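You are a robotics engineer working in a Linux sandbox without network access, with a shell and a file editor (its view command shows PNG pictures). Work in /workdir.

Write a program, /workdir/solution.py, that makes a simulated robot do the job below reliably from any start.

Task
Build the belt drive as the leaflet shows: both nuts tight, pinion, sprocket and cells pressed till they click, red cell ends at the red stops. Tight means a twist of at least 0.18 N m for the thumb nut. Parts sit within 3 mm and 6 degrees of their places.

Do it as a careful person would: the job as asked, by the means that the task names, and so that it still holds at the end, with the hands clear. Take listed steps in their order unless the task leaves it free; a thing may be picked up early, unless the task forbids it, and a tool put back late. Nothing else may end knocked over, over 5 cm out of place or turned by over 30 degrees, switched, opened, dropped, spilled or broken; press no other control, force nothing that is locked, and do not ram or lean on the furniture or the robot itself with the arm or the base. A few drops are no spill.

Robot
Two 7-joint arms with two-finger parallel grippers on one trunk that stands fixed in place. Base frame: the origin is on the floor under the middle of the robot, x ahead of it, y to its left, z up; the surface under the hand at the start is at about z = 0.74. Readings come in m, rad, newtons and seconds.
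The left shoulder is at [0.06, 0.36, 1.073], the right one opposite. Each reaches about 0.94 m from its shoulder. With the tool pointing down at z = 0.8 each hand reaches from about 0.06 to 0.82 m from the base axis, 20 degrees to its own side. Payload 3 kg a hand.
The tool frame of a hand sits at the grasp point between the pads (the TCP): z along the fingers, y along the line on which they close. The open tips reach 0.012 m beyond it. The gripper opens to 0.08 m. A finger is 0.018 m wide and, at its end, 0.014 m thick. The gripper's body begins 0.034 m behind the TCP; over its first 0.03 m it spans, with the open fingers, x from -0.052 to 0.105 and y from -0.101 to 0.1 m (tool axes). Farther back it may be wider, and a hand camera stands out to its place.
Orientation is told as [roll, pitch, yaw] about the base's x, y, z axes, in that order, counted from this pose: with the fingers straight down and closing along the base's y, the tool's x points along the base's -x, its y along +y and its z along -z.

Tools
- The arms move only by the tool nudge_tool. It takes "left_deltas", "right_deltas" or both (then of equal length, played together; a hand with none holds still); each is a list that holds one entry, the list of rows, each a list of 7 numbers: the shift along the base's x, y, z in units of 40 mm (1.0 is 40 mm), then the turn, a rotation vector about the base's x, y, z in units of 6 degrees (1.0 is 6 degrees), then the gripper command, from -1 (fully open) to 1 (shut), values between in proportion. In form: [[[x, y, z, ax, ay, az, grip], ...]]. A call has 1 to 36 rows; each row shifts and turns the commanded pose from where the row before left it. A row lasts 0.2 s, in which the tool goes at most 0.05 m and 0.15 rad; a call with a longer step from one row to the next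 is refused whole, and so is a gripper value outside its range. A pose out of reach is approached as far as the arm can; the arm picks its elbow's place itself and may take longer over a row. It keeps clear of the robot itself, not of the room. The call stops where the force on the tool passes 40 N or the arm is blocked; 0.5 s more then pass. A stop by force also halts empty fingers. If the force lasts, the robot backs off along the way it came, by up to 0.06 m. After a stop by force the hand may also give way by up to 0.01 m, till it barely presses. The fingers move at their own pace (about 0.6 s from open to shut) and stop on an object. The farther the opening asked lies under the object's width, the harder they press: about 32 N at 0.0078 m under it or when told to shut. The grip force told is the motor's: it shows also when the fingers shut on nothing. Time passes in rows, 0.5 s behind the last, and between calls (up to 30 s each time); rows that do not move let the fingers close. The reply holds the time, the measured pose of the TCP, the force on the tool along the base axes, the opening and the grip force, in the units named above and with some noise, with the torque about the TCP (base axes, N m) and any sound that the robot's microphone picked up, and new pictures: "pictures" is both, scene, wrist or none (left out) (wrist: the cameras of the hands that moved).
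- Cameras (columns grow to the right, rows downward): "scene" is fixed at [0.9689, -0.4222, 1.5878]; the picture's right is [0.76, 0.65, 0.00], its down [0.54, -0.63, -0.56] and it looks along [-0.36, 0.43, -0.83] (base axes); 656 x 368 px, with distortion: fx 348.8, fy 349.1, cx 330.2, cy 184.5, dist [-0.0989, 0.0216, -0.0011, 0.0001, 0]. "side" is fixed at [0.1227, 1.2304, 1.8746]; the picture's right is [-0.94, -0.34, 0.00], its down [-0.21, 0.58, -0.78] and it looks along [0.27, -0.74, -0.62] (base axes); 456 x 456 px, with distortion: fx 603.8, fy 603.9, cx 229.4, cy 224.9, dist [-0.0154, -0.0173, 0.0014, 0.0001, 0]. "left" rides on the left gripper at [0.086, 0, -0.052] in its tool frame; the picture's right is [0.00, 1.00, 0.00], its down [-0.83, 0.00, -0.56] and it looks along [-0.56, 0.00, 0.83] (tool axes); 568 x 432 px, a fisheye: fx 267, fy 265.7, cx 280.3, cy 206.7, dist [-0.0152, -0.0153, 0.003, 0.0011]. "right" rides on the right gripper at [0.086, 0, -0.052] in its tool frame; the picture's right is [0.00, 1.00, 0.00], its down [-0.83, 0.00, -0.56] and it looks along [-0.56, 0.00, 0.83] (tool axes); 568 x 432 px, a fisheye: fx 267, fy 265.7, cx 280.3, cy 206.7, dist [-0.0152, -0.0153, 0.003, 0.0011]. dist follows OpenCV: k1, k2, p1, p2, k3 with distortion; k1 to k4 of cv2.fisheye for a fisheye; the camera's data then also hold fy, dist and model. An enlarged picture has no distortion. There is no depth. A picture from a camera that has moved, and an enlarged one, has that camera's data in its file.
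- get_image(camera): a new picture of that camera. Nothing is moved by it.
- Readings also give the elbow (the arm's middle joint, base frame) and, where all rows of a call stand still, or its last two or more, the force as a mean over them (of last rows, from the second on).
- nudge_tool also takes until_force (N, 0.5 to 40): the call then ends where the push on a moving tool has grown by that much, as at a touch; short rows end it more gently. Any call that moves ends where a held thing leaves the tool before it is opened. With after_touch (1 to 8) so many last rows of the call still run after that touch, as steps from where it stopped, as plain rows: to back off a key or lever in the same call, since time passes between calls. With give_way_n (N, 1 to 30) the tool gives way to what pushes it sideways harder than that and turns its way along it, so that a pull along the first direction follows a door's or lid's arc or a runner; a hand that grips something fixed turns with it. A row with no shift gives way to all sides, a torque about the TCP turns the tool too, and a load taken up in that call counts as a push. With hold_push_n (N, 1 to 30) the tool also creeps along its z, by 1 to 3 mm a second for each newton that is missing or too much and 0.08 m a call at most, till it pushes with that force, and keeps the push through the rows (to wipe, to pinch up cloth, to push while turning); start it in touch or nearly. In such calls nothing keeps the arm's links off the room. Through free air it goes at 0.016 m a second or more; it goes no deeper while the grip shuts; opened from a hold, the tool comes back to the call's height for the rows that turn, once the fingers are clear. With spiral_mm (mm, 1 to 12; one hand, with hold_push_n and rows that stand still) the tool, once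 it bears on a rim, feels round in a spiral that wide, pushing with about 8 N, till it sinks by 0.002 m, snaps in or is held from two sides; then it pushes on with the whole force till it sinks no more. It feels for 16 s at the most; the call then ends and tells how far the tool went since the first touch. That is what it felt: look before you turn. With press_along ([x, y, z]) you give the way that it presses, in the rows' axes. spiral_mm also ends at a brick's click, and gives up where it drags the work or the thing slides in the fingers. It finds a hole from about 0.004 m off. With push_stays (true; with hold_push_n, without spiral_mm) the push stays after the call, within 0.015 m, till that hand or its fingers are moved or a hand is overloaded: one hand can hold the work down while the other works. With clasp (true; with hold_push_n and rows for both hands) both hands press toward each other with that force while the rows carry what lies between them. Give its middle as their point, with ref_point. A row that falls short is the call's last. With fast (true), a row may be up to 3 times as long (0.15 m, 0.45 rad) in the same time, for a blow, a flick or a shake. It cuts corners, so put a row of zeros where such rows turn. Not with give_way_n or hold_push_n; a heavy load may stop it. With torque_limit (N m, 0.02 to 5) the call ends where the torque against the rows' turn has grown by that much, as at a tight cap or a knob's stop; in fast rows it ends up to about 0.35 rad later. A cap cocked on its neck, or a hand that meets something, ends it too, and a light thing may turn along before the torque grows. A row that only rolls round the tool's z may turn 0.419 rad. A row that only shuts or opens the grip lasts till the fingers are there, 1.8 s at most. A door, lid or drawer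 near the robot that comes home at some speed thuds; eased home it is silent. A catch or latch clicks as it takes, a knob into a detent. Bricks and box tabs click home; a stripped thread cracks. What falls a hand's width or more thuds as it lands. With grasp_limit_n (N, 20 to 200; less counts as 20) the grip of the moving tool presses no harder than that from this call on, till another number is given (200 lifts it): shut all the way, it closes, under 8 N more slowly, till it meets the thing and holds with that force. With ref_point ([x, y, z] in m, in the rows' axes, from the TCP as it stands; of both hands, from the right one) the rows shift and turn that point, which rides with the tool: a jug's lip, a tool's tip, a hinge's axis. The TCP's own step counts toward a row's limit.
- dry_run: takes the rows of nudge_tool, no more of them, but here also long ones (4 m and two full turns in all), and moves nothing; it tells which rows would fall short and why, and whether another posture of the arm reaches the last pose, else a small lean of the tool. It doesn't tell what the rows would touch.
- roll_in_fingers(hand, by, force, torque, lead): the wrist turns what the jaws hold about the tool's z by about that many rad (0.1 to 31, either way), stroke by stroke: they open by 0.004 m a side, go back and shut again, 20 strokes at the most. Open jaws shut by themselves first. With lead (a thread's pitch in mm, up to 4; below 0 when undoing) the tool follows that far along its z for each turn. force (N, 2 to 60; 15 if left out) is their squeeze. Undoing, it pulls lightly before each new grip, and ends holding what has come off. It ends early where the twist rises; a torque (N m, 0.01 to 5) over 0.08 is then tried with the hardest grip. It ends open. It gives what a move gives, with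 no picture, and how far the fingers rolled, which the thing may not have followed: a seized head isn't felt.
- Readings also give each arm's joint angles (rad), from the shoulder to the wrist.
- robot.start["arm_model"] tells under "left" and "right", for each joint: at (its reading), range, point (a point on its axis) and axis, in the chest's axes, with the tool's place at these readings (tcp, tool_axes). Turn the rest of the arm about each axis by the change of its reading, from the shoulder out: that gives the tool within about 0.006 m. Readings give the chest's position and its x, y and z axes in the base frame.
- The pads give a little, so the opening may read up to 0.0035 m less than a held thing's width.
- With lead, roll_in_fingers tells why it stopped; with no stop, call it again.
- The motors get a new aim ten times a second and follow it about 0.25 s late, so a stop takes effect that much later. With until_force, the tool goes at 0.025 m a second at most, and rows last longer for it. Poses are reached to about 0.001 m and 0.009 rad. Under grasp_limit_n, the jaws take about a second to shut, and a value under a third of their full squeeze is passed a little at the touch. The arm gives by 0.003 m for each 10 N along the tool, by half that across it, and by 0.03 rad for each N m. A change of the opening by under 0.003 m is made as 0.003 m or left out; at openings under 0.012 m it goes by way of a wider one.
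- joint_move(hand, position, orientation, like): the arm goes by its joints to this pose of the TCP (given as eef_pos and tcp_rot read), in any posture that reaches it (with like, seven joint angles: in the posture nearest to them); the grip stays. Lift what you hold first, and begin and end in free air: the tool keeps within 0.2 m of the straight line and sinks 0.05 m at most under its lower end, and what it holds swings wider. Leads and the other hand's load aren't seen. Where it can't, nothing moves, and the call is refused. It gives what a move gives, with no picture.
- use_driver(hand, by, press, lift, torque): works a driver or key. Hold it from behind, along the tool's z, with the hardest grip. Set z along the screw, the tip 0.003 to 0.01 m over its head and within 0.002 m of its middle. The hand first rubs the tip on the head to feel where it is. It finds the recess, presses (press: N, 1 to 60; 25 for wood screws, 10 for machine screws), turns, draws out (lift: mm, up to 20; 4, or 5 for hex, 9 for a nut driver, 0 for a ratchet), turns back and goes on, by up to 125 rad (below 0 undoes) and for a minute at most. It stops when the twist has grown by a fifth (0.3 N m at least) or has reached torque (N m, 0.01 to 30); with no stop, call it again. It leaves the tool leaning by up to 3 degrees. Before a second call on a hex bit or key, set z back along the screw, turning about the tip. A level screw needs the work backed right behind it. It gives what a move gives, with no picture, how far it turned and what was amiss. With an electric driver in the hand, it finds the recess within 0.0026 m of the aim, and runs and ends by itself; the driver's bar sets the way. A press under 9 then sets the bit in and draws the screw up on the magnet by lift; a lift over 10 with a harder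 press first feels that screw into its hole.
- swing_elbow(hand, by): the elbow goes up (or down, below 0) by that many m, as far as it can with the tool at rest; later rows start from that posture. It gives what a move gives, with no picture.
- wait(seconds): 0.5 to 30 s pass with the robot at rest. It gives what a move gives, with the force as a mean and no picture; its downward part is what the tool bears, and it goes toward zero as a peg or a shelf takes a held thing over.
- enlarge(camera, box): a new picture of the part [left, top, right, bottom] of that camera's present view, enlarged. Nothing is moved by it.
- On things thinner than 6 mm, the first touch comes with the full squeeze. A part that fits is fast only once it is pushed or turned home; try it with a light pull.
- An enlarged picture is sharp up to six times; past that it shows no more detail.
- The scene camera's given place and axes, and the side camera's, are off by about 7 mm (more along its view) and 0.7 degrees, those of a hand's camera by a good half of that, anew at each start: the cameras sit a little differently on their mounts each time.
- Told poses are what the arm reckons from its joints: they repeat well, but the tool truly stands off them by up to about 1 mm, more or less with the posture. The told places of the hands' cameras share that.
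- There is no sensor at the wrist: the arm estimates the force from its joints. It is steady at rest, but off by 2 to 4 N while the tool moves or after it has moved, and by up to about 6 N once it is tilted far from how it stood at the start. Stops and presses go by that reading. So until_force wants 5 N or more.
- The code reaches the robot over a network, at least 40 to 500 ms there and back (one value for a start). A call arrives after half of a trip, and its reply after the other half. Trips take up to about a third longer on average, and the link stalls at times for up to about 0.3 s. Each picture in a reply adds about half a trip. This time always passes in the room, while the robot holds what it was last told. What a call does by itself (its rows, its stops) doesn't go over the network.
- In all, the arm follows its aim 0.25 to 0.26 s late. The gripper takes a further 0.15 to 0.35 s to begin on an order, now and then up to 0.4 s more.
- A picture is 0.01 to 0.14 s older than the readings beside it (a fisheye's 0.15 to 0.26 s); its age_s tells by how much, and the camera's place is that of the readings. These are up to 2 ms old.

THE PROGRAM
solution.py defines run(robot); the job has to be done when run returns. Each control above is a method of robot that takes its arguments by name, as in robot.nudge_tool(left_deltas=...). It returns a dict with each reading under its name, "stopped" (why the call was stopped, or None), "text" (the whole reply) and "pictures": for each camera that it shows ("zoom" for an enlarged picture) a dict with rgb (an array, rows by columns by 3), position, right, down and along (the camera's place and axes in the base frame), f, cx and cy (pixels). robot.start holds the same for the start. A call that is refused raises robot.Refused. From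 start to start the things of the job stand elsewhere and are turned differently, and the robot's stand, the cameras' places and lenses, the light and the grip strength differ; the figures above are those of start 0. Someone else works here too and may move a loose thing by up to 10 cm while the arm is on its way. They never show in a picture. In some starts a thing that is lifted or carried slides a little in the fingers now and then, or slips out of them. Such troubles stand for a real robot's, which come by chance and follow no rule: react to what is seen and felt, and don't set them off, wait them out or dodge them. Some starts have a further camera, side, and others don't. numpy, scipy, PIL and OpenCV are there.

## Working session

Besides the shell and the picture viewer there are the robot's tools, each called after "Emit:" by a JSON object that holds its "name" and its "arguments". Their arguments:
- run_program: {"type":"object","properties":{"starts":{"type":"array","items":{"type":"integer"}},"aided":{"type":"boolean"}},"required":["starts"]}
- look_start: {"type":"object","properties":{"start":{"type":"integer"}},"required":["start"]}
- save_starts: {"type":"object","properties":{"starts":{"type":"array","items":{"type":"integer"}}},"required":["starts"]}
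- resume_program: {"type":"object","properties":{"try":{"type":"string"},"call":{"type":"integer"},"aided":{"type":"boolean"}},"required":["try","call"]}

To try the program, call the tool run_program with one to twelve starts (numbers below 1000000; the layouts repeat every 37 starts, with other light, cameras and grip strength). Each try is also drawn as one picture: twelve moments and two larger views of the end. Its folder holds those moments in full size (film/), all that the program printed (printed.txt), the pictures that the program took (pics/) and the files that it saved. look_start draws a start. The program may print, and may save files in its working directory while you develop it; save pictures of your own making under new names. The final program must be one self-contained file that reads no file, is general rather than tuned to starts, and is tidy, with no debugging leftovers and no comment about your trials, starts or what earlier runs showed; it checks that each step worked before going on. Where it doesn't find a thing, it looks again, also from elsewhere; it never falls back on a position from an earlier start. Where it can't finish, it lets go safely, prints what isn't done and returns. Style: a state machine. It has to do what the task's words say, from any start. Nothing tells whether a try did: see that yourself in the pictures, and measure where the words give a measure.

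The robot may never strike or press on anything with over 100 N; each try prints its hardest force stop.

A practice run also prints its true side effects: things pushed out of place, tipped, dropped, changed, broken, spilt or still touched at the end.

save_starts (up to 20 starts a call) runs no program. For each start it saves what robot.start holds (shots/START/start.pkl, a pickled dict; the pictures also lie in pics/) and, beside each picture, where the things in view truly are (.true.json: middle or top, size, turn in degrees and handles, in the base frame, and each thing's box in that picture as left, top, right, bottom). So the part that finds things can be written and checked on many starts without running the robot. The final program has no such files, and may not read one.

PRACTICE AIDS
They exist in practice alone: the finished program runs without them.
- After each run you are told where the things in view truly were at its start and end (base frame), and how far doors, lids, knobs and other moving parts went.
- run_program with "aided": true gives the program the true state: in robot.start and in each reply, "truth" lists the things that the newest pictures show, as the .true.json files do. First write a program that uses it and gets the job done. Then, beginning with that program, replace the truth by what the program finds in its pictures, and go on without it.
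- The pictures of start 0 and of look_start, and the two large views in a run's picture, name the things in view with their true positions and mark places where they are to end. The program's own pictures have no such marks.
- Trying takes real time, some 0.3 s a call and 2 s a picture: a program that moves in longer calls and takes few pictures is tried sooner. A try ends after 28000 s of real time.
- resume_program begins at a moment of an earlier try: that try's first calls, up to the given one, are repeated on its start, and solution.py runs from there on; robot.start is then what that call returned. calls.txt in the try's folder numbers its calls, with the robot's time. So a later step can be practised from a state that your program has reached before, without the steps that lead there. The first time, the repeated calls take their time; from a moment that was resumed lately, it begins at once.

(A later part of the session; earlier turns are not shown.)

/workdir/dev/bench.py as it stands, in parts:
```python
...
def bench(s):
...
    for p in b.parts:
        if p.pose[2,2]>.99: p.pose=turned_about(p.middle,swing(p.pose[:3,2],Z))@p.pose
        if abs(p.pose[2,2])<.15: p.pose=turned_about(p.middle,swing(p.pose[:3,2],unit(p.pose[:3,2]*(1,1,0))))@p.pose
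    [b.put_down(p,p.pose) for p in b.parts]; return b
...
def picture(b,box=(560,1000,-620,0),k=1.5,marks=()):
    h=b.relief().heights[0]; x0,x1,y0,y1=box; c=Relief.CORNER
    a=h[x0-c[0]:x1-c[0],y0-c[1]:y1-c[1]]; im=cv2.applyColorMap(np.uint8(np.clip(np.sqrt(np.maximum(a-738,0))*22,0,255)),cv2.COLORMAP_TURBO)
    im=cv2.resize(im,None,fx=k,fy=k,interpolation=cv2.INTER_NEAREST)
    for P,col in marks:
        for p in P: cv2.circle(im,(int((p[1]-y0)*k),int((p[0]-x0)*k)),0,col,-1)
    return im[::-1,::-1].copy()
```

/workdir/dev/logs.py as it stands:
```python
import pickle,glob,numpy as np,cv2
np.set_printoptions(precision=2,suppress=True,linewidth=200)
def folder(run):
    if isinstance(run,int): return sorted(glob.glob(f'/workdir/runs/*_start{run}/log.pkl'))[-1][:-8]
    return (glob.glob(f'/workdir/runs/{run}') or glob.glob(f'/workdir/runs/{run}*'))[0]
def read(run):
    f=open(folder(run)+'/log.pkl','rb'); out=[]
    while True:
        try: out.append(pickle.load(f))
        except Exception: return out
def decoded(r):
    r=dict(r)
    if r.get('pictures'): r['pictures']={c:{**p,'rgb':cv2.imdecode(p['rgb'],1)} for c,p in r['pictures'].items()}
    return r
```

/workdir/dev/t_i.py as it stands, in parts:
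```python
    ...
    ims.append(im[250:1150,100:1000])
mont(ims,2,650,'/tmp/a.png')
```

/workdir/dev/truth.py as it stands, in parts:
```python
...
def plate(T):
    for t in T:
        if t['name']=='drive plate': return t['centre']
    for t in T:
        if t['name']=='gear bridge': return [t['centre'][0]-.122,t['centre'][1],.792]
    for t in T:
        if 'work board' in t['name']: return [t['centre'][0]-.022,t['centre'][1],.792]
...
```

```bash
cd /workdir && cat dev/rec.py dev/mk.sh dev/bench.py dev/t_all.py dev/replay.py dev/calls.py dev/smoke.py
```

```text
# ---- development only: record everything
import pickle, time, sys, io, os, glob
class Recorder:
    def __init__(s, robot):
        s.robot, s.start, s.Refused, s.n, s.t0 = robot, robot.start, robot.Refused, 0, time.time()
        s.f = open('log.pkl', 'wb'); s.put('start', {}, robot.start)
    def put(s, name, k, r):
        r = dict(r)
        if r.get('pictures'): r['pictures'] = {c: {**p, 'rgb': cv2.imencode('.jpg', np.asarray(p['rgb']), [cv2.IMWRITE_JPEG_QUALITY, 97, cv2.IMWRITE_JPEG_SAMPLING_FACTOR, cv2.IMWRITE_JPEG_SAMPLING_FACTOR_444])[1]} for c, p in r['pictures'].items()}
        pickle.dump((name, k, r, time.time() - s.t0, time.process_time()), s.f); s.f.flush()
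    def __getattr__(s, name):
        def call(**k):
            r = getattr(s.robot, name)(**k); s.n += 1; s.put(name, k, r); return r
        return call
def _consts():
    d = {'kind:' + k.name: k for k in KIT}; d.update({'shape:' + k.name: k.shape for k in KIT}); d.update({f'step{i}': s for i, s in enumerate(STEPS)})
    d.update(LEAFLET=LEAFLET, BASKET=BASKET, PLATE=PLATE)
    d.update({'class:' + n: c for n, c in globals().items() if isinstance(c, type) and c.__module__ == __name__})
    return d
def freeze(job):
    names = {id(v): k for k, v in _consts().items()}; names[id(job.link.robot)] = 'robot'
    class P(pickle.Pickler):
        def persistent_id(s, o): return names.get(id(o))
    job.link.readings.pop('pictures', None)
    for a in job.arms: a.picture = {**a.picture, 'rgb': np.broadcast_to(np.uint8(0), np.shape(a.picture['rgb']))[:, :, :0]}
    b = io.BytesIO(); P(b).dump(job); return b.getvalue()
def thaw(data, robot):
    d = _consts(); d['robot'] = robot
    class U(pickle.Unpickler):
        def persistent_load(s, k): return d[k]
    return U(io.BytesIO(data)).load()
def _f(v): return '(' + ','.join('%.1f' % x for x in np.ravel(v)) + ')'
def _tilt(T): return angle_between(T[:3, 2], Z) / DEG
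def _diff(shape, a, b): return _f(apply(a, shape.middle) - apply(b, shape.middle)) + ' rot' + _f(rotation_vector(a[:3, :3] @ b[:3, :3].T) / DEG)
def spy(owner, name, show):
    get = owner.get if isinstance(owner, dict) else lambda n: getattr(owner, n)
    f = get(name)
    def g(*a, **k):
        r = f(*a, **k); t = show(r, *a, **k)
        if t: print('     ', t, flush=True)
        return r
    if isinstance(owner, dict): owner[name] = g
    else: setattr(owner, name, g)
def _after(l, c, k, r):
    h = k['hand']
    if c == 'joint_move': return 'straighten %s %s' % (h, _f(r[h + '_joint angles']))
    t = l.robot.get_image(camera=h).get('truth') or [] if 'truth' in l.robot.start else []
    p = np.array(r[h + '_eef_pos']) * 1e3
    return 'roll %s %s %s' % (_f(p), ' '.join(x[-28:] for x in r['text'].splitlines() if x.startswith(('fingers', 'stopped', 'heard'))), [(_f(np.array(x['centre']) * 1e3), x.get('yaw'), x.get('tilt')) for x in t if x['name'] == 'thumb nut' and x['centre'][2] > .8])
def instrument():
    G = globals()
    if __name__ != 'full':
        import builtins
        spyfile = open('spy.txt', 'w')
        def both(*a, **k):
            builtins.print(*a, file=spyfile, flush=True)
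            if not a[0].startswith(('[', ' ', 'Done')): builtins.print(str(a[0])[:90])
        G['print'] = both
    spy(Link, 'call', lambda r, l, c, **k: c in ('roll_in_fingers', 'joint_move') and _after(l, c, k, r))
    spy(Bench, 'find_again', lambda r, b, p, v: 'seen %s %.2f at %s tilt %.1f moved %s' % (p.kind.name, r.score, _f(apply(inverse(b.plate) @ r.pose, p.shape.middle)), _tilt(r.pose), _f(apply(r.pose, p.shape.middle) - p.middle)))
    spy(Bench, 'find_on_seat', lambda r, b, st, seat, v: 'seated? %.2f %s' % (r.score, _diff(st.kind.shape, r.pose, seat)))
    spy(Bench, 'measure_seat', lambda r, b, st, v: 'seat ' + _diff(st.kind.shape, r, b.plate @ st.seat))
    spy(Bench, 'find_parts', lambda r, b, *a, **k: 'missing %s' % [k.name for k in b.missing()])
    spy(G, 'find_in_hand', lambda r, k, e, *a: 'in hand %.2f %s' % (r.score, _diff(k.shape, r.pose, e)))
    spy(G, 'calibrate', lambda r, *a: 'plate %s %.2f' % (_f(r.pose[:3, 3]), r.support))
    spy(G, 'plan_for', lambda r, *a, **k: r.arm and ('' if r.drag is None else 'DRAG ' + _f(r.drag)) + 'plan %s cost %.1f lean %.0f skew %.0f tilt %.0f st %.0f' % (r.arm.name, r.cost, r.grasp.lean, r.grasp.skew / DEG, 180 - _tilt(r.pick), r.arm.posture(r.pick)[0]) or 'no plan')
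    spy(Arm, 'feel_towards', lambda r, a, *g, **k: r and 'touch, off by %s' % _f(a.pose[:3, 3] - g[-1][:3, 3]))
    spy(Arm, 'push_down', lambda r, a, f, *g, **k: 'push %s %s z %.1f clicks %d %s' % (f, k, a.pose[2, 3], a.link.clicks, r['stopped'] or ''))
    out = open('states.pkl', 'wb')
    for name in STATES:
        def wrap(f):
            @functools.wraps(f)
            def g(job):
                rec = job.link.robot
                print('[%d] %s t%.0f' % (rec.n, f.__name__, job.link.readings['time_s']), flush=True)
                pickle.dump((rec.n, f.__name__, freeze(job)), out); out.flush()
                return f(job)
            return g
        setattr(Job, name, wrap(getattr(Job, name)))
STATES = [n for n in 'find_plate survey search_for_part choose_part inspect pick_up set_down aim insert release press tighten verify recover finish drag regrip'.split() if hasattr(Job, n)]
def states(folder):
    f = open(folder + '/states.pkl', 'rb'); out = []
    while True:
        try: out.append(pickle.load(f))
        except Exception: return out
def run(robot):
    rec = Recorder(robot); instrument()
    if RESUME:
        folder, n, name = RESUME[:3]
        data = [d for k, s, d in states(glob.glob('/workdir/runs/' + folder)[0]) if k == n and s == name][-1]
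        job = thaw(data, rec); job.link.readings.update(robot.start)
        if len(RESUME) > 3: job.steps = job.steps[:RESUME[3]]
        job.run(getattr(job, name))
    else:
        job = Job(rec); job.steps = job.steps[:NSTEPS] if isinstance(NSTEPS, int) else [STEPS[i] for i in NSTEPS]; job.run(job.find_plate)
    if TWIST and not job.steps and 'truth' in robot.start: twist_test(job)
def twist_test(job):
    for y, arm in zip((POST_Y, -POST_Y), job.arms):
        tools = np.array([job.bench.plate @ in_row(y, 79) @ pose(rotation=attitude_of(0 * Z, a * DEG)) for a in (90, -90)]); T = tools[arm.strain(tools).argmin()]
        arm.set_fingers(36); job.pilot.approach(arm, shifted(T, 25 * Z), T); arm.set_fingers(0)
        yaw = lambda: [x['yaw'] for x in job.link.robot.get_image(camera=arm.name)['truth'] if x['name'] == 'thumb nut' and abs(x['centre'][1] * 1e3 - T[1, 3]) < 9]
        out = []
        for i in range(5):
            out.append('%s %.2f' % (yaw(), arm.reading('moment')[2])); arm.nudge([arm.pose, arm.pose @ pose(rotation=turn(Z * 1.2 * DEG))], torque_limit=0.3)
            if abs(arm.reading('moment')[2]) > .3: break
        print('  twist', out, yaw(), '%.2f' % arm.reading('moment')[2]); arm.set_fingers(36); arm.move(shifted(arm.pose, 30 * Z)); job.pilot.park(arm)
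TWIST = False
NSTEPS = 99
RESUME = None
#!/bin/bash
# mk.sh [python line appended]
cd /workdir && python3 dev/build.py && cat dev/core.py dev/rec.py > solution.py && echo "$1" >> solution.py && cat dev/core.py dev/rec.py > dev/full.py && python3 -c "import solution" && echo built
from replay import *
def bench(s):
    P,F,parts=pickle.load(open('/workdir/dev/benches.pkl','rb'))[s]; b=Bench(P); K={k.name:k for k in KIT}
    b.furniture=[Thing(LEAFLET if l else BASKET,p) for l,p in F]; b.parts=[Part(K[n].shape,p,K[n]) for n,p in parts]; b.surveyed=True
    for p in b.parts:
        if p.pose[2,2]>.99: p.pose=turned_about(p.middle,swing(p.pose[:3,2],Z))@p.pose
        if abs(p.pose[2,2])<.15: p.pose=turned_about(p.middle,swing(p.pose[:3,2],unit(p.pose[:3,2]*(1,1,0))))@p.pose
    [b.put_down(p,p.pose) for p in b.parts]; return b
def arms():
    R=Run('018_start2'); j=R.job(R.where('survey')[0]); return j.arms
def picture(b,box=(560,1000,-620,0),k=1.5,marks=()):
    h=b.relief().heights[0]; x0,x1,y0,y1=box; c=Relief.CORNER
    a=h[x0-c[0]:x1-c[0],y0-c[1]:y1-c[1]]; im=cv2.applyColorMap(np.uint8(np.clip(np.sqrt(np.maximum(a-738,0))*22,0,255)),cv2.COLORMAP_TURBO)
    im=cv2.resize(im,None,fx=k,fy=k,interpolation=cv2.INTER_NEAREST)
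    for P,col in marks:
        for p in P: cv2.circle(im,(int((p[1]-y0)*k),int((p[0]-x0)*k)),0,col,-1)
    return im[::-1,::-1].copy()
from bench import *
A=arms()
for s in map(int,sys.argv[1:]):
    b=bench(s); t0=time.process_time()
    for st in STEPS:
        parts=[p for p in b.parts if p.kind is st.kind and not p.fitted]
        if not parts: print(s,'MISSING',st.title); continue
        pl=min((plan_pick(A,b,p,st) for p in parts),key=lambda p:p.cost); p=pl.part
        if pl.cost>9:
            msg='%2d %-11s %s axis %s cost %.1f'%(s,st.kind.name,F_(apply(inverse(b.plate),p.middle).round()).replace('.0',''),F_(p.pose[:3,2]),pl.cost)
            if pl.arm:
                r=b.relief(but=p); cl=[min(r.clearance(pl.pick[None],o,B)[0] for o in (pl.grasp.opening,pl.grasp.width))>0 for B in (FAIR,ROOMY)]
                msg+=' %s lean %.0f skew %.0f tilt %.0f st %.0f %s %s'%(pl.arm.name[0],pl.grasp.lean,pl.grasp.skew/DEG,180-T_(pl.pick),pl.arm.posture(pl.pick)[0],('TIGHT','fair','')[sum(cl)],'' if choose_seat(pl.arm,r,st,b.plate@st.seat,pl.grasp).tool is not None else 'stage')
            print(msg,flush=True)
        p.pose=b.plate@st.seat; p.fitted=True
import full, functools
from full import *
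from full import _f as F_,_diff as D_,_tilt as T_
from logs import *
from mont import mont
class Run:
    """a recorded try: its states and the pictures taken in each"""
    def __init__(s,run):
        s.dir=folder(run); s.name=s.dir.split('/')[-1]; s.L=read(run); s.S=states(s.dir)
    def job(s,k): return thaw(s.S[k][2],None)
    def where(s,name): return [k for k,x in enumerate(s.S) if x[1]==name]
    def views(s,k,job=None):
        job=job or s.job(k); n0=s.S[k][0]; n1=s.S[k+1][0] if k+1<len(s.S) else len(s.L)-1; out=[]
        for n,kw,r,*_ in s.L[n0+1:n1+1]:
            job.link.readings.update(r)
            if n in('enlarge','get_image'):
                a=next(a for a in job.arms if a.name==kw['camera']); p=decoded(r)['pictures']; v=a.view(p.get('zoom') or p[a.name]); v.arm=a; out.append(v)
        return job,out
def draw(v,things,col=(255,0,255),sp=1.5):
    im=v.rgb[:,:,::-1].copy()
    for n,(shape,T) in enumerate(things):
        P,_,_=shape.outline(apply(inverse(T),v.eye),sp); P=apply(T,P); P=P[v.sees(P)]
        for a in v.project(P): cv2.circle(im,tuple(np.int32(a*16)),22,[col,(0,255,0),(0,255,255)][n%3],-1,cv2.LINE_AA,4)
    return im
# calls.py run first last [full]
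import sys
from logs import *
import numpy as np
L=read(sys.argv[1] if not sys.argv[1].isdigit() else int(sys.argv[1])); a,b=int(sys.argv[2]),int(sys.argv[3]); full=len(sys.argv)>4
f=lambda v,k=1,p=1:'('+','.join('%.*f'%(p,k*x) for x in np.ravel(v))+')'
for i in range(a,min(b+1,len(L))):
    n,k,r,w,c=L[i]
    if n in('enlarge','get_image'): print(i,n); continue
    h=k.get('hand') or ('left' if 'left_deltas' in k else 'right')
    rows=k.get(h+'_deltas'); o={x:y for x,y in k.items() if 'deltas' not in x and x not in('hand','press_along')}
    d='' if rows is None else '%d rows d%s g%.0f'%(len(rows[0]),f(np.sum(rows[0],0)[:3],40),(1-rows[0][-1][6])*40)
    extra=[l for l in r['text'].splitlines() if not l.startswith(('left_','right_','time_s','chest'))]
    print(i,n[:5],h[0],d,o or '','t%.0f'%r['time_s'],f(r[h+'_eef_pos'],1e3),f(r[h+'_tcp_rot'],57.3,0),'F',f(r[h+'_force'],1,0),'w%.1f'%(r[h+'_width']*1e3),(f(r[h+'_joint angles'],1,2) if full else ''),' | '.join(extra)[:420 if full else 260])
import sys,os; os.makedirs('/tmp/smoke',exist_ok=True)
from logs import *
import full; from full import *
from full import _f
s=int(sys.argv[1]); L=read('018_start2') if len(sys.argv)<3 else read(sys.argv[2])
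class Sim:
    Refused=KeyError
    def __init__(s):
        s.start=decoded(L[0][2]); s.r=dict(s.start); s.job=None; s.t=0; s.minclear=[]
        s.pic={h:decoded(next(r for n,k,r,*_ in L if n=='get_image' and k['camera']==h))['pictures'][h] for h in('left','right')}
        s.zoom=decoded(next(r for n,k,r,*_ in L if n=='enlarge'))['pictures']['zoom']
    def rep(s,**k): s.r['time_s']=s.t; return {**s.r,'stopped':None,'text':'','pictures':{},**k}
    def get_image(s,camera): return s.rep(pictures={camera:s.pic[camera]})
    def enlarge(s,camera,box): return s.rep(pictures={'zoom':s.zoom})
    def roll_in_fingers(s,hand,**k):
        s.r[hand+'_eef_pos']=np.array(s.r[hand+'_eef_pos'])-(0,0,.0055); return s.rep(text="fingers rolled: 40\nstopped: torque asked for")
    def joint_move(s,**k): return s.rep()
    def nudge_tool(s,**k):
        for h,a in zip(('left','right'),s.job.arms):
            if h+'_deltas' in k:
                rows=np.array(k[h+'_deltas'][0]); assert 1<=len(rows)<=36; s.t+=.2*len(rows)+.8
                for r in rows:
                    assert np.linalg.norm(r[:3])*40<=50 and np.linalg.norm(r[3:6])*6*DEG<=.15 and abs(r[6])<=1,r
                    s.r[h+'_eef_pos']=np.array(s.r[h+'_eef_pos'])+r[:3]*.04
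                    s.r[h+'_tcp_rot']=(Rotation.from_rotvec(r[3:6]*6*DEG)*Rotation.from_euler('xyz',s.r[h+'_tcp_rot'])).as_euler('xyz')
                    T=pose(s.r[h+'_eef_pos']*1e3,Rotation.from_euler('xyz',s.r[h+'_tcp_rot']).as_matrix()@POINTING_DOWN); st,be,ro=a.posture(T)
                    if st>718 or abs(ro)>163*DEG: print('!!! reach',_f(T[:3,3]),int(st),int(ro/DEG))
                j=list(s.r[h+'_joint angles']); j[6]=ro+a.roll_middle; s.r[h+'_joint angles']=j
                s.r[h+'_width']=(1-r[6])*.04 if r[6]<1 else s.job.plan.grasp.width/1e3-.001
        return s.rep(text='heard: snap' if k.get('hold_push_n',0)>15 else '')
def fake(owner,name,f):
    real=owner[name] if isinstance(owner,dict) else getattr(owner,name)
    def g(*a,**k):
        if not done.get(name): real(*a,**k); done[name]=1
        return f(*a,**k)
    owner.__setitem__(name,g) if isinstance(owner,dict) else setattr(owner,name,g)
done={}
Job.lose=lambda j,p:j.again(j.choose_part)
fake(Bench,'find_again',lambda b,p,v:Sighting(p.pose,.9)); fake(Bench,'find_on_seat',lambda b,st,seat,v:Sighting(seat,.9)); fake(Bench,'measure_seat',lambda b,st,v:b.plate@st.seat)
fake(vars(full),'find_in_hand',lambda k,e,*a:Sighting(e,.9))
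os.chdir('/tmp/smoke'); sim=Sim(); rec=Recorder(sim); rec.put=lambda *a:0; instrument(); job=sim.job=Job(rec)
P,F,parts=pickle.load(open('/workdir/dev/benches.pkl','rb'))[s]; b=Bench(P); K={k.name:k for k in KIT}
b.furniture=[Thing(LEAFLET if l else BASKET,p) for l,p in F]; b.parts=[Part(K[n].shape,p,K[n]) for n,p in parts]; b.surveyed=True
for p in b.parts:
    if p.pose[2,2]>.99: p.pose=turned_about(p.middle,swing(p.pose[:3,2],Z))@p.pose
[b.put_down(p,p.pose) for p in b.parts]; job.bench=b; job.pilot=Pilot(job.arms,b); job.run(job.choose_part); print(sim.t,rec.n,time.process_time())
```

```bash
cd /workdir && for s in 117 121 136; do echo == $s; grep -E "roll|^\[.*(tighten|insert|verify|regrip)|seated" runs/022_start$s/spy.txt | cut -c1-220; done; cd dev; python3 - <<'E'
from logs import *
L=read('022_start117')
for i,(n,k,r,*_) in enumerate(L):
    if n=='roll_in_fingers':
        print(i,k); print(r['text']); 
t=[r for n,k,r,*_ in L if r.get('truth')][-1]['truth']
print([x for x in t if 'nut' in x['name']])
E
cat ../runs/022_start117/printed.txt | tail -5; ls ../runs/022_start117
```

```text
== 117
[67] insert t122
[80] verify t139
      seated? 0.92 (0.1,0.3,0.1) rot(0.0,0.0,-0.2)
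[101] insert t170
[109] tighten t185
      roll (682.4,81.0,844.0) fingers rolled: 14.992 [('(683.0,81.0,833.0)', -35.0, 0)]
      roll (682.7,81.2,839.2) fingers rolled: 14.992 [('(683.0,81.0,831.0)', -174.0, 0)]
      roll (682.5,80.9,836.5) fingers rolled: 8.203 rose to the torque asked for [('(683.0,82.0,829.0)', 80.0, 0)]
[122] verify t351
      seated? 0.93 (-0.5,1.5,1.7) rot(0.0,0.0,-0.1)
== 121
[71] insert t133
[84] verify t150
      seated? 0.91 (-0.1,-0.3,0.3) rot(0.0,0.0,0.1)
[112] insert t189
[120] tighten t199
      roll (682.7,31.1,845.2) fingers rolled: 14.992 [('(683.0,32.0,833.0)', 124.0, 0)]
      roll (682.2,30.5,839.4) fingers rolled: 14.992 [('(683.0,32.0,831.0)', -11.0, 0)]
      roll (683.2,31.2,837.0) fingers rolled: 7.732 rose to the torque asked for [('(683.0,32.0,829.0)', -125.0, 0)]
[131] verify t366
      seated? 0.93 (-1.1,0.8,1.1) rot(0.0,0.0,-0.1)
== 136
[70] insert t133
[84] verify t153
      seated? 0.88 (0.4,0.9,0.5) rot(0.0,0.0,-0.4)
[106] insert t184
[115] tighten t197
      roll (683.1,130.6,845.5) fingers rolled: 14.992 [('(683.0,131.0,833.0)', -154.0, 0)]
      roll (682.3,130.9,842.1) fingers rolled: 14.992 [('(683.0,132.0,831.0)', 66.0, 0)]
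      roll (682.4,131.4,840.2) fingers rolled: 11.746 rose to the torque asked for [('(683.0,132.0,829.0)', -38.0, 0)]
[128] verify t384
      seated? 0.94 (-1.2,0.8,0.7) rot(0.0,0.0,-0.1)
110 {'hand': 'left', 'by': 15, 'lead': 1.0, 'torque': 0.27}
time_s: 236.3
left_eef_pos: [0.6824, 0.081, 0.844]
left_tcp_rot: [-0.014, 0.0, 2.805]
left_force: [0.6, -2.1, 0.1]
left_mean force: [0.5, -1.98, 0.01]
left_moment: [0.21, 0.13, 0.0]
left_width: 0.0379
left_grasp_force: 0.1
left_joint angles: [-0.073, 0.799, 0.59, 1.641, -0.565, 0.878, -2.731]
left_elbow: [0.3368, 0.334, 1.2441]
right_eef_pos: [0.6795, -0.4356, 1.0006]
right_tcp_rot: [0.0, -0.003, -0.002]
right_force: [-0.8, 1.2, 1.0]
right_mean force: [-0.83, 1.15, 1.07]
right_moment: [-0.16, 0.07, -0.19]
right_width: 0.0796
right_grasp_force: 0.0
right_joint angles: [-0.131, 0.293, 0.01, 1.868, -0.003, 0.977, -0.117]
right_elbow: [0.229, -0.381, 1.3519]
chest position: [0.0, 0.0001, 1.0731]
chest axes: [[1.0, 0.0, 0.0], [0.0, 1.0, 0.0], [0.0, 0.0, 1.0]]
fingers rolled: 14.992
strokes: 6
115 {'hand': 'left', 'by': 15, 'lead': 1.0, 'torque': 0.27}
time_s: 299.9
left_eef_pos: [0.6827, 0.0812, 0.8392]
left_tcp_rot: [-0.007, -0.009, -2.78]
left_force: [3.0, -0.8, -1.9]
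left_mean force: [2.87, -0.79, -2.09]
left_moment: [0.34, 0.34, 0.1]
left_width: 0.0379
left_grasp_force: 0.0
left_joint angles: [-0.007, 0.78, 0.504, 1.639, -0.466, 0.855, -2.091]
left_elbow: [0.334, 0.322, 1.2469]
right_eef_pos: [0.6795, -0.4356, 1.0006]
right_tcp_rot: [0.0, -0.003, -0.002]
right_force: [-1.8, 1.2, 0.7]
right_mean force: [-1.79, 1.22, 0.68]
right_moment: [-0.13, -0.02, -0.12]
right_width: 0.0796
right_grasp_force: 0.1
right_joint angles: [-0.129, 0.293, 0.009, 1.868, -0.003, 0.977, -0.117]
right_elbow: [0.229, -0.381, 1.3519]
chest position: [0.0, 0.0001, 1.0731]
chest axes: [[1.0, 0.0, 0.0], [0.0, 1.0, 0.0], [0.0, 0.0, 1.0]]
fingers rolled: 14.992
strokes: 6
119 {'hand': 'left', 'by': 15, 'lead': 1.0, 'torque': 0.27}
time_s: 348.3
left_eef_pos: [0.6825, 0.0809, 0.8365]
left_tcp_rot: [0.002, 0.014, -1.579]
left_force: [0.9, -0.1, 0.1]
left_mean force: [1.08, -0.04, 0.14]
left_moment: [0.13, 0.14, -0.05]
left_width: 0.0381
left_grasp_force: 0.2
left_joint angles: [0.175, 0.73, 0.286, 1.655, -0.284, 0.803, -0.986]
left_elbow: [0.3209, 0.2902, 1.2562]
right_eef_pos: [0.6796, -0.4355, 1.0006]
right_tcp_rot: [0.0, -0.003, -0.002]
right_force: [-0.6, 2.2, 1.9]
right_mean force: [-0.54, 2.16, 1.86]
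right_moment: [-0.25, 0.01, -0.03]
right_width: 0.0796
right_grasp_force: 0.0
right_joint angles: [-0.129, 0.293, 0.009, 1.868, -0.003, 0.977, -0.117]
right_elbow: [0.229, -0.381, 1.3519]
chest position: [0.0, 0.0001, 1.0731]
chest axes: [[1.0, 0.0, 0.0], [0.0, 1.0, 0.0], [0.0, 0.0, 1.0]]
fingers rolled: 8.203
strokes: 5
stopped: the twist at the wrist rose to the torque asked for
[{'name': 'thumb nut', 'centre': [0.683, 0.082, 0.829], 'size': [0.025, 0.025, 0.015], 'yaw': 76.0, 'tilt': 0, 'foot_top_z': [0.822, 0.837]}, {'name': 'thumb nut', 'centre': [0.805, 0.194, 0.756], 'size': [0.025, 0.025, 0.015], 'yaw': -64.0, 'tilt': 0, 'foot_top_z': [0.749, 0.764]}]
calls.txt
film
film.png
log.pkl
pics
printed.txt
solution.py
spy.txt
states.pkl
```

```bash
cd /workdir/dev && (time python3 t_all.py 0 1 5 9 12 16 21 22 24 27 31 33) 2>&1 | tail -50; python3 - <<'E'
from bench import *
ims=[]
for s in (9,12,21,24,27,31,33,0):
    b=bench(s); py=int(b.plate[1,3]); im=picture(b,(720,1000,py-420,py-140),1.6); cv2.putText(im,str(s),(5,25),0,.8,(255,255,255),2); ims.append(im)
cv2.imwrite('/tmp/a.png',np.vstack([np.hstack(ims[:4]),np.hstack(ims[4:])]))
E
```

```text
 0 cell        (160,-327,-5) axis (0.9,0.4,0.0) cost 22.1 r lean inf skew 0 tilt 38 st 662 fair stage
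 0 cell        (220,-224,-14) axis (0.1,1.0,-0.0) cost inf
 1 cell        (135,-338,-5) axis (-0.9,0.4,-0.0) cost 21.3 r lean inf skew 14 tilt 30 st 697  stage
 1 cell        (206,-188,-14) axis (0.0,-1.0,-0.0) cost inf
 1 thumb nut   (177,166,-13) axis (0.0,0.0,1.0) cost inf
 5 thumb nut   (175,216,-9) axis (0.8,-0.1,0.6) cost 29.5 l lean -60 skew 0 tilt 14 st 691  stage
 5 thumb nut   (175,104,-9) axis (0.8,-0.2,0.6) cost 32.1 l lean -60 skew 0 tilt 7 st 700  stage
 9 cell        (76,-147,-5) axis (0.4,0.9,-0.0) cost 18.5 r lean inf skew 0 tilt 0 st 612  stage
 9 cell        (150,-327,-5) axis (1.0,-0.3,0.0) cost inf
 9 motor       (-161,9,-7) axis (-1.0,0.0,-0.0) cost 18.0 l lean -40 skew 0 tilt 50 st 492  stage
 9 bridge      (122,-0,0) axis (0.0,0.0,1.0) cost 9.2 r lean 40 skew 0 tilt 40 st 648 fair 
 9 thumb nut   (179,194,-13) axis (-0.0,-0.0,1.0) cost 15.2 l lean -10 skew 0 tilt 10 st 698 fair stage
12 cell        (177,-271,-14) axis (-0.1,-1.0,-0.0) cost inf
12 motor       (-171,178,-7) axis (-1.0,-0.1,-0.0) cost 17.9 l lean -45 skew 0 tilt 45 st 360  stage
16 cell        (135,-322,-5) axis (-0.0,-1.0,-0.0) cost 12.2 r lean -100 skew 0 tilt 10 st 664 TIGHT 
16 yellow bush (184,-33,-15) axis (-1.0,0.2,0.0) cost 32.6 l lean 120 skew 0 tilt 30 st 700  stage
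21 cell        (227,-341,-14) axis (0.6,0.8,-0.0) cost inf
22 cell        (136,-315,-5) axis (0.5,-0.9,0.0) cost 13.7 r lean 110 skew -40 tilt 20 st 688 TIGHT 
24 cell        (209,-333,-14) axis (-0.4,-0.9,0.0) cost inf
24 thumb nut   (185,100,-13) axis (-0.0,-0.0,1.0) cost 15.3 l lean 30 skew 0 tilt 30 st 692  stage
27 cell        (186,-293,-14) axis (-0.0,-1.0,-0.0) cost inf
31 cell        (59,-326,-5) axis (0.7,0.7,0.0) cost 12.7 r lean -60 skew 32 tilt 30 st 635  
31 white gear  (176,-285,-7) axis (0.3,-0.0,1.0) cost inf
33 cell        (105,-310,-5) axis (0.9,-0.5,0.0) cost 12.0 r lean -90 skew -48 tilt 0 st 630 fair 
33 cell        (125,-152,-5) axis (-0.5,0.9,-0.0) cost 18.1 r lean inf skew 0 tilt 8 st 660  stage
33 white gear  (186,-294,-9) axis (0.2,-0.0,1.0) cost inf

real	1m43.121s
user	1m44.718s
sys	0m0.440s
```

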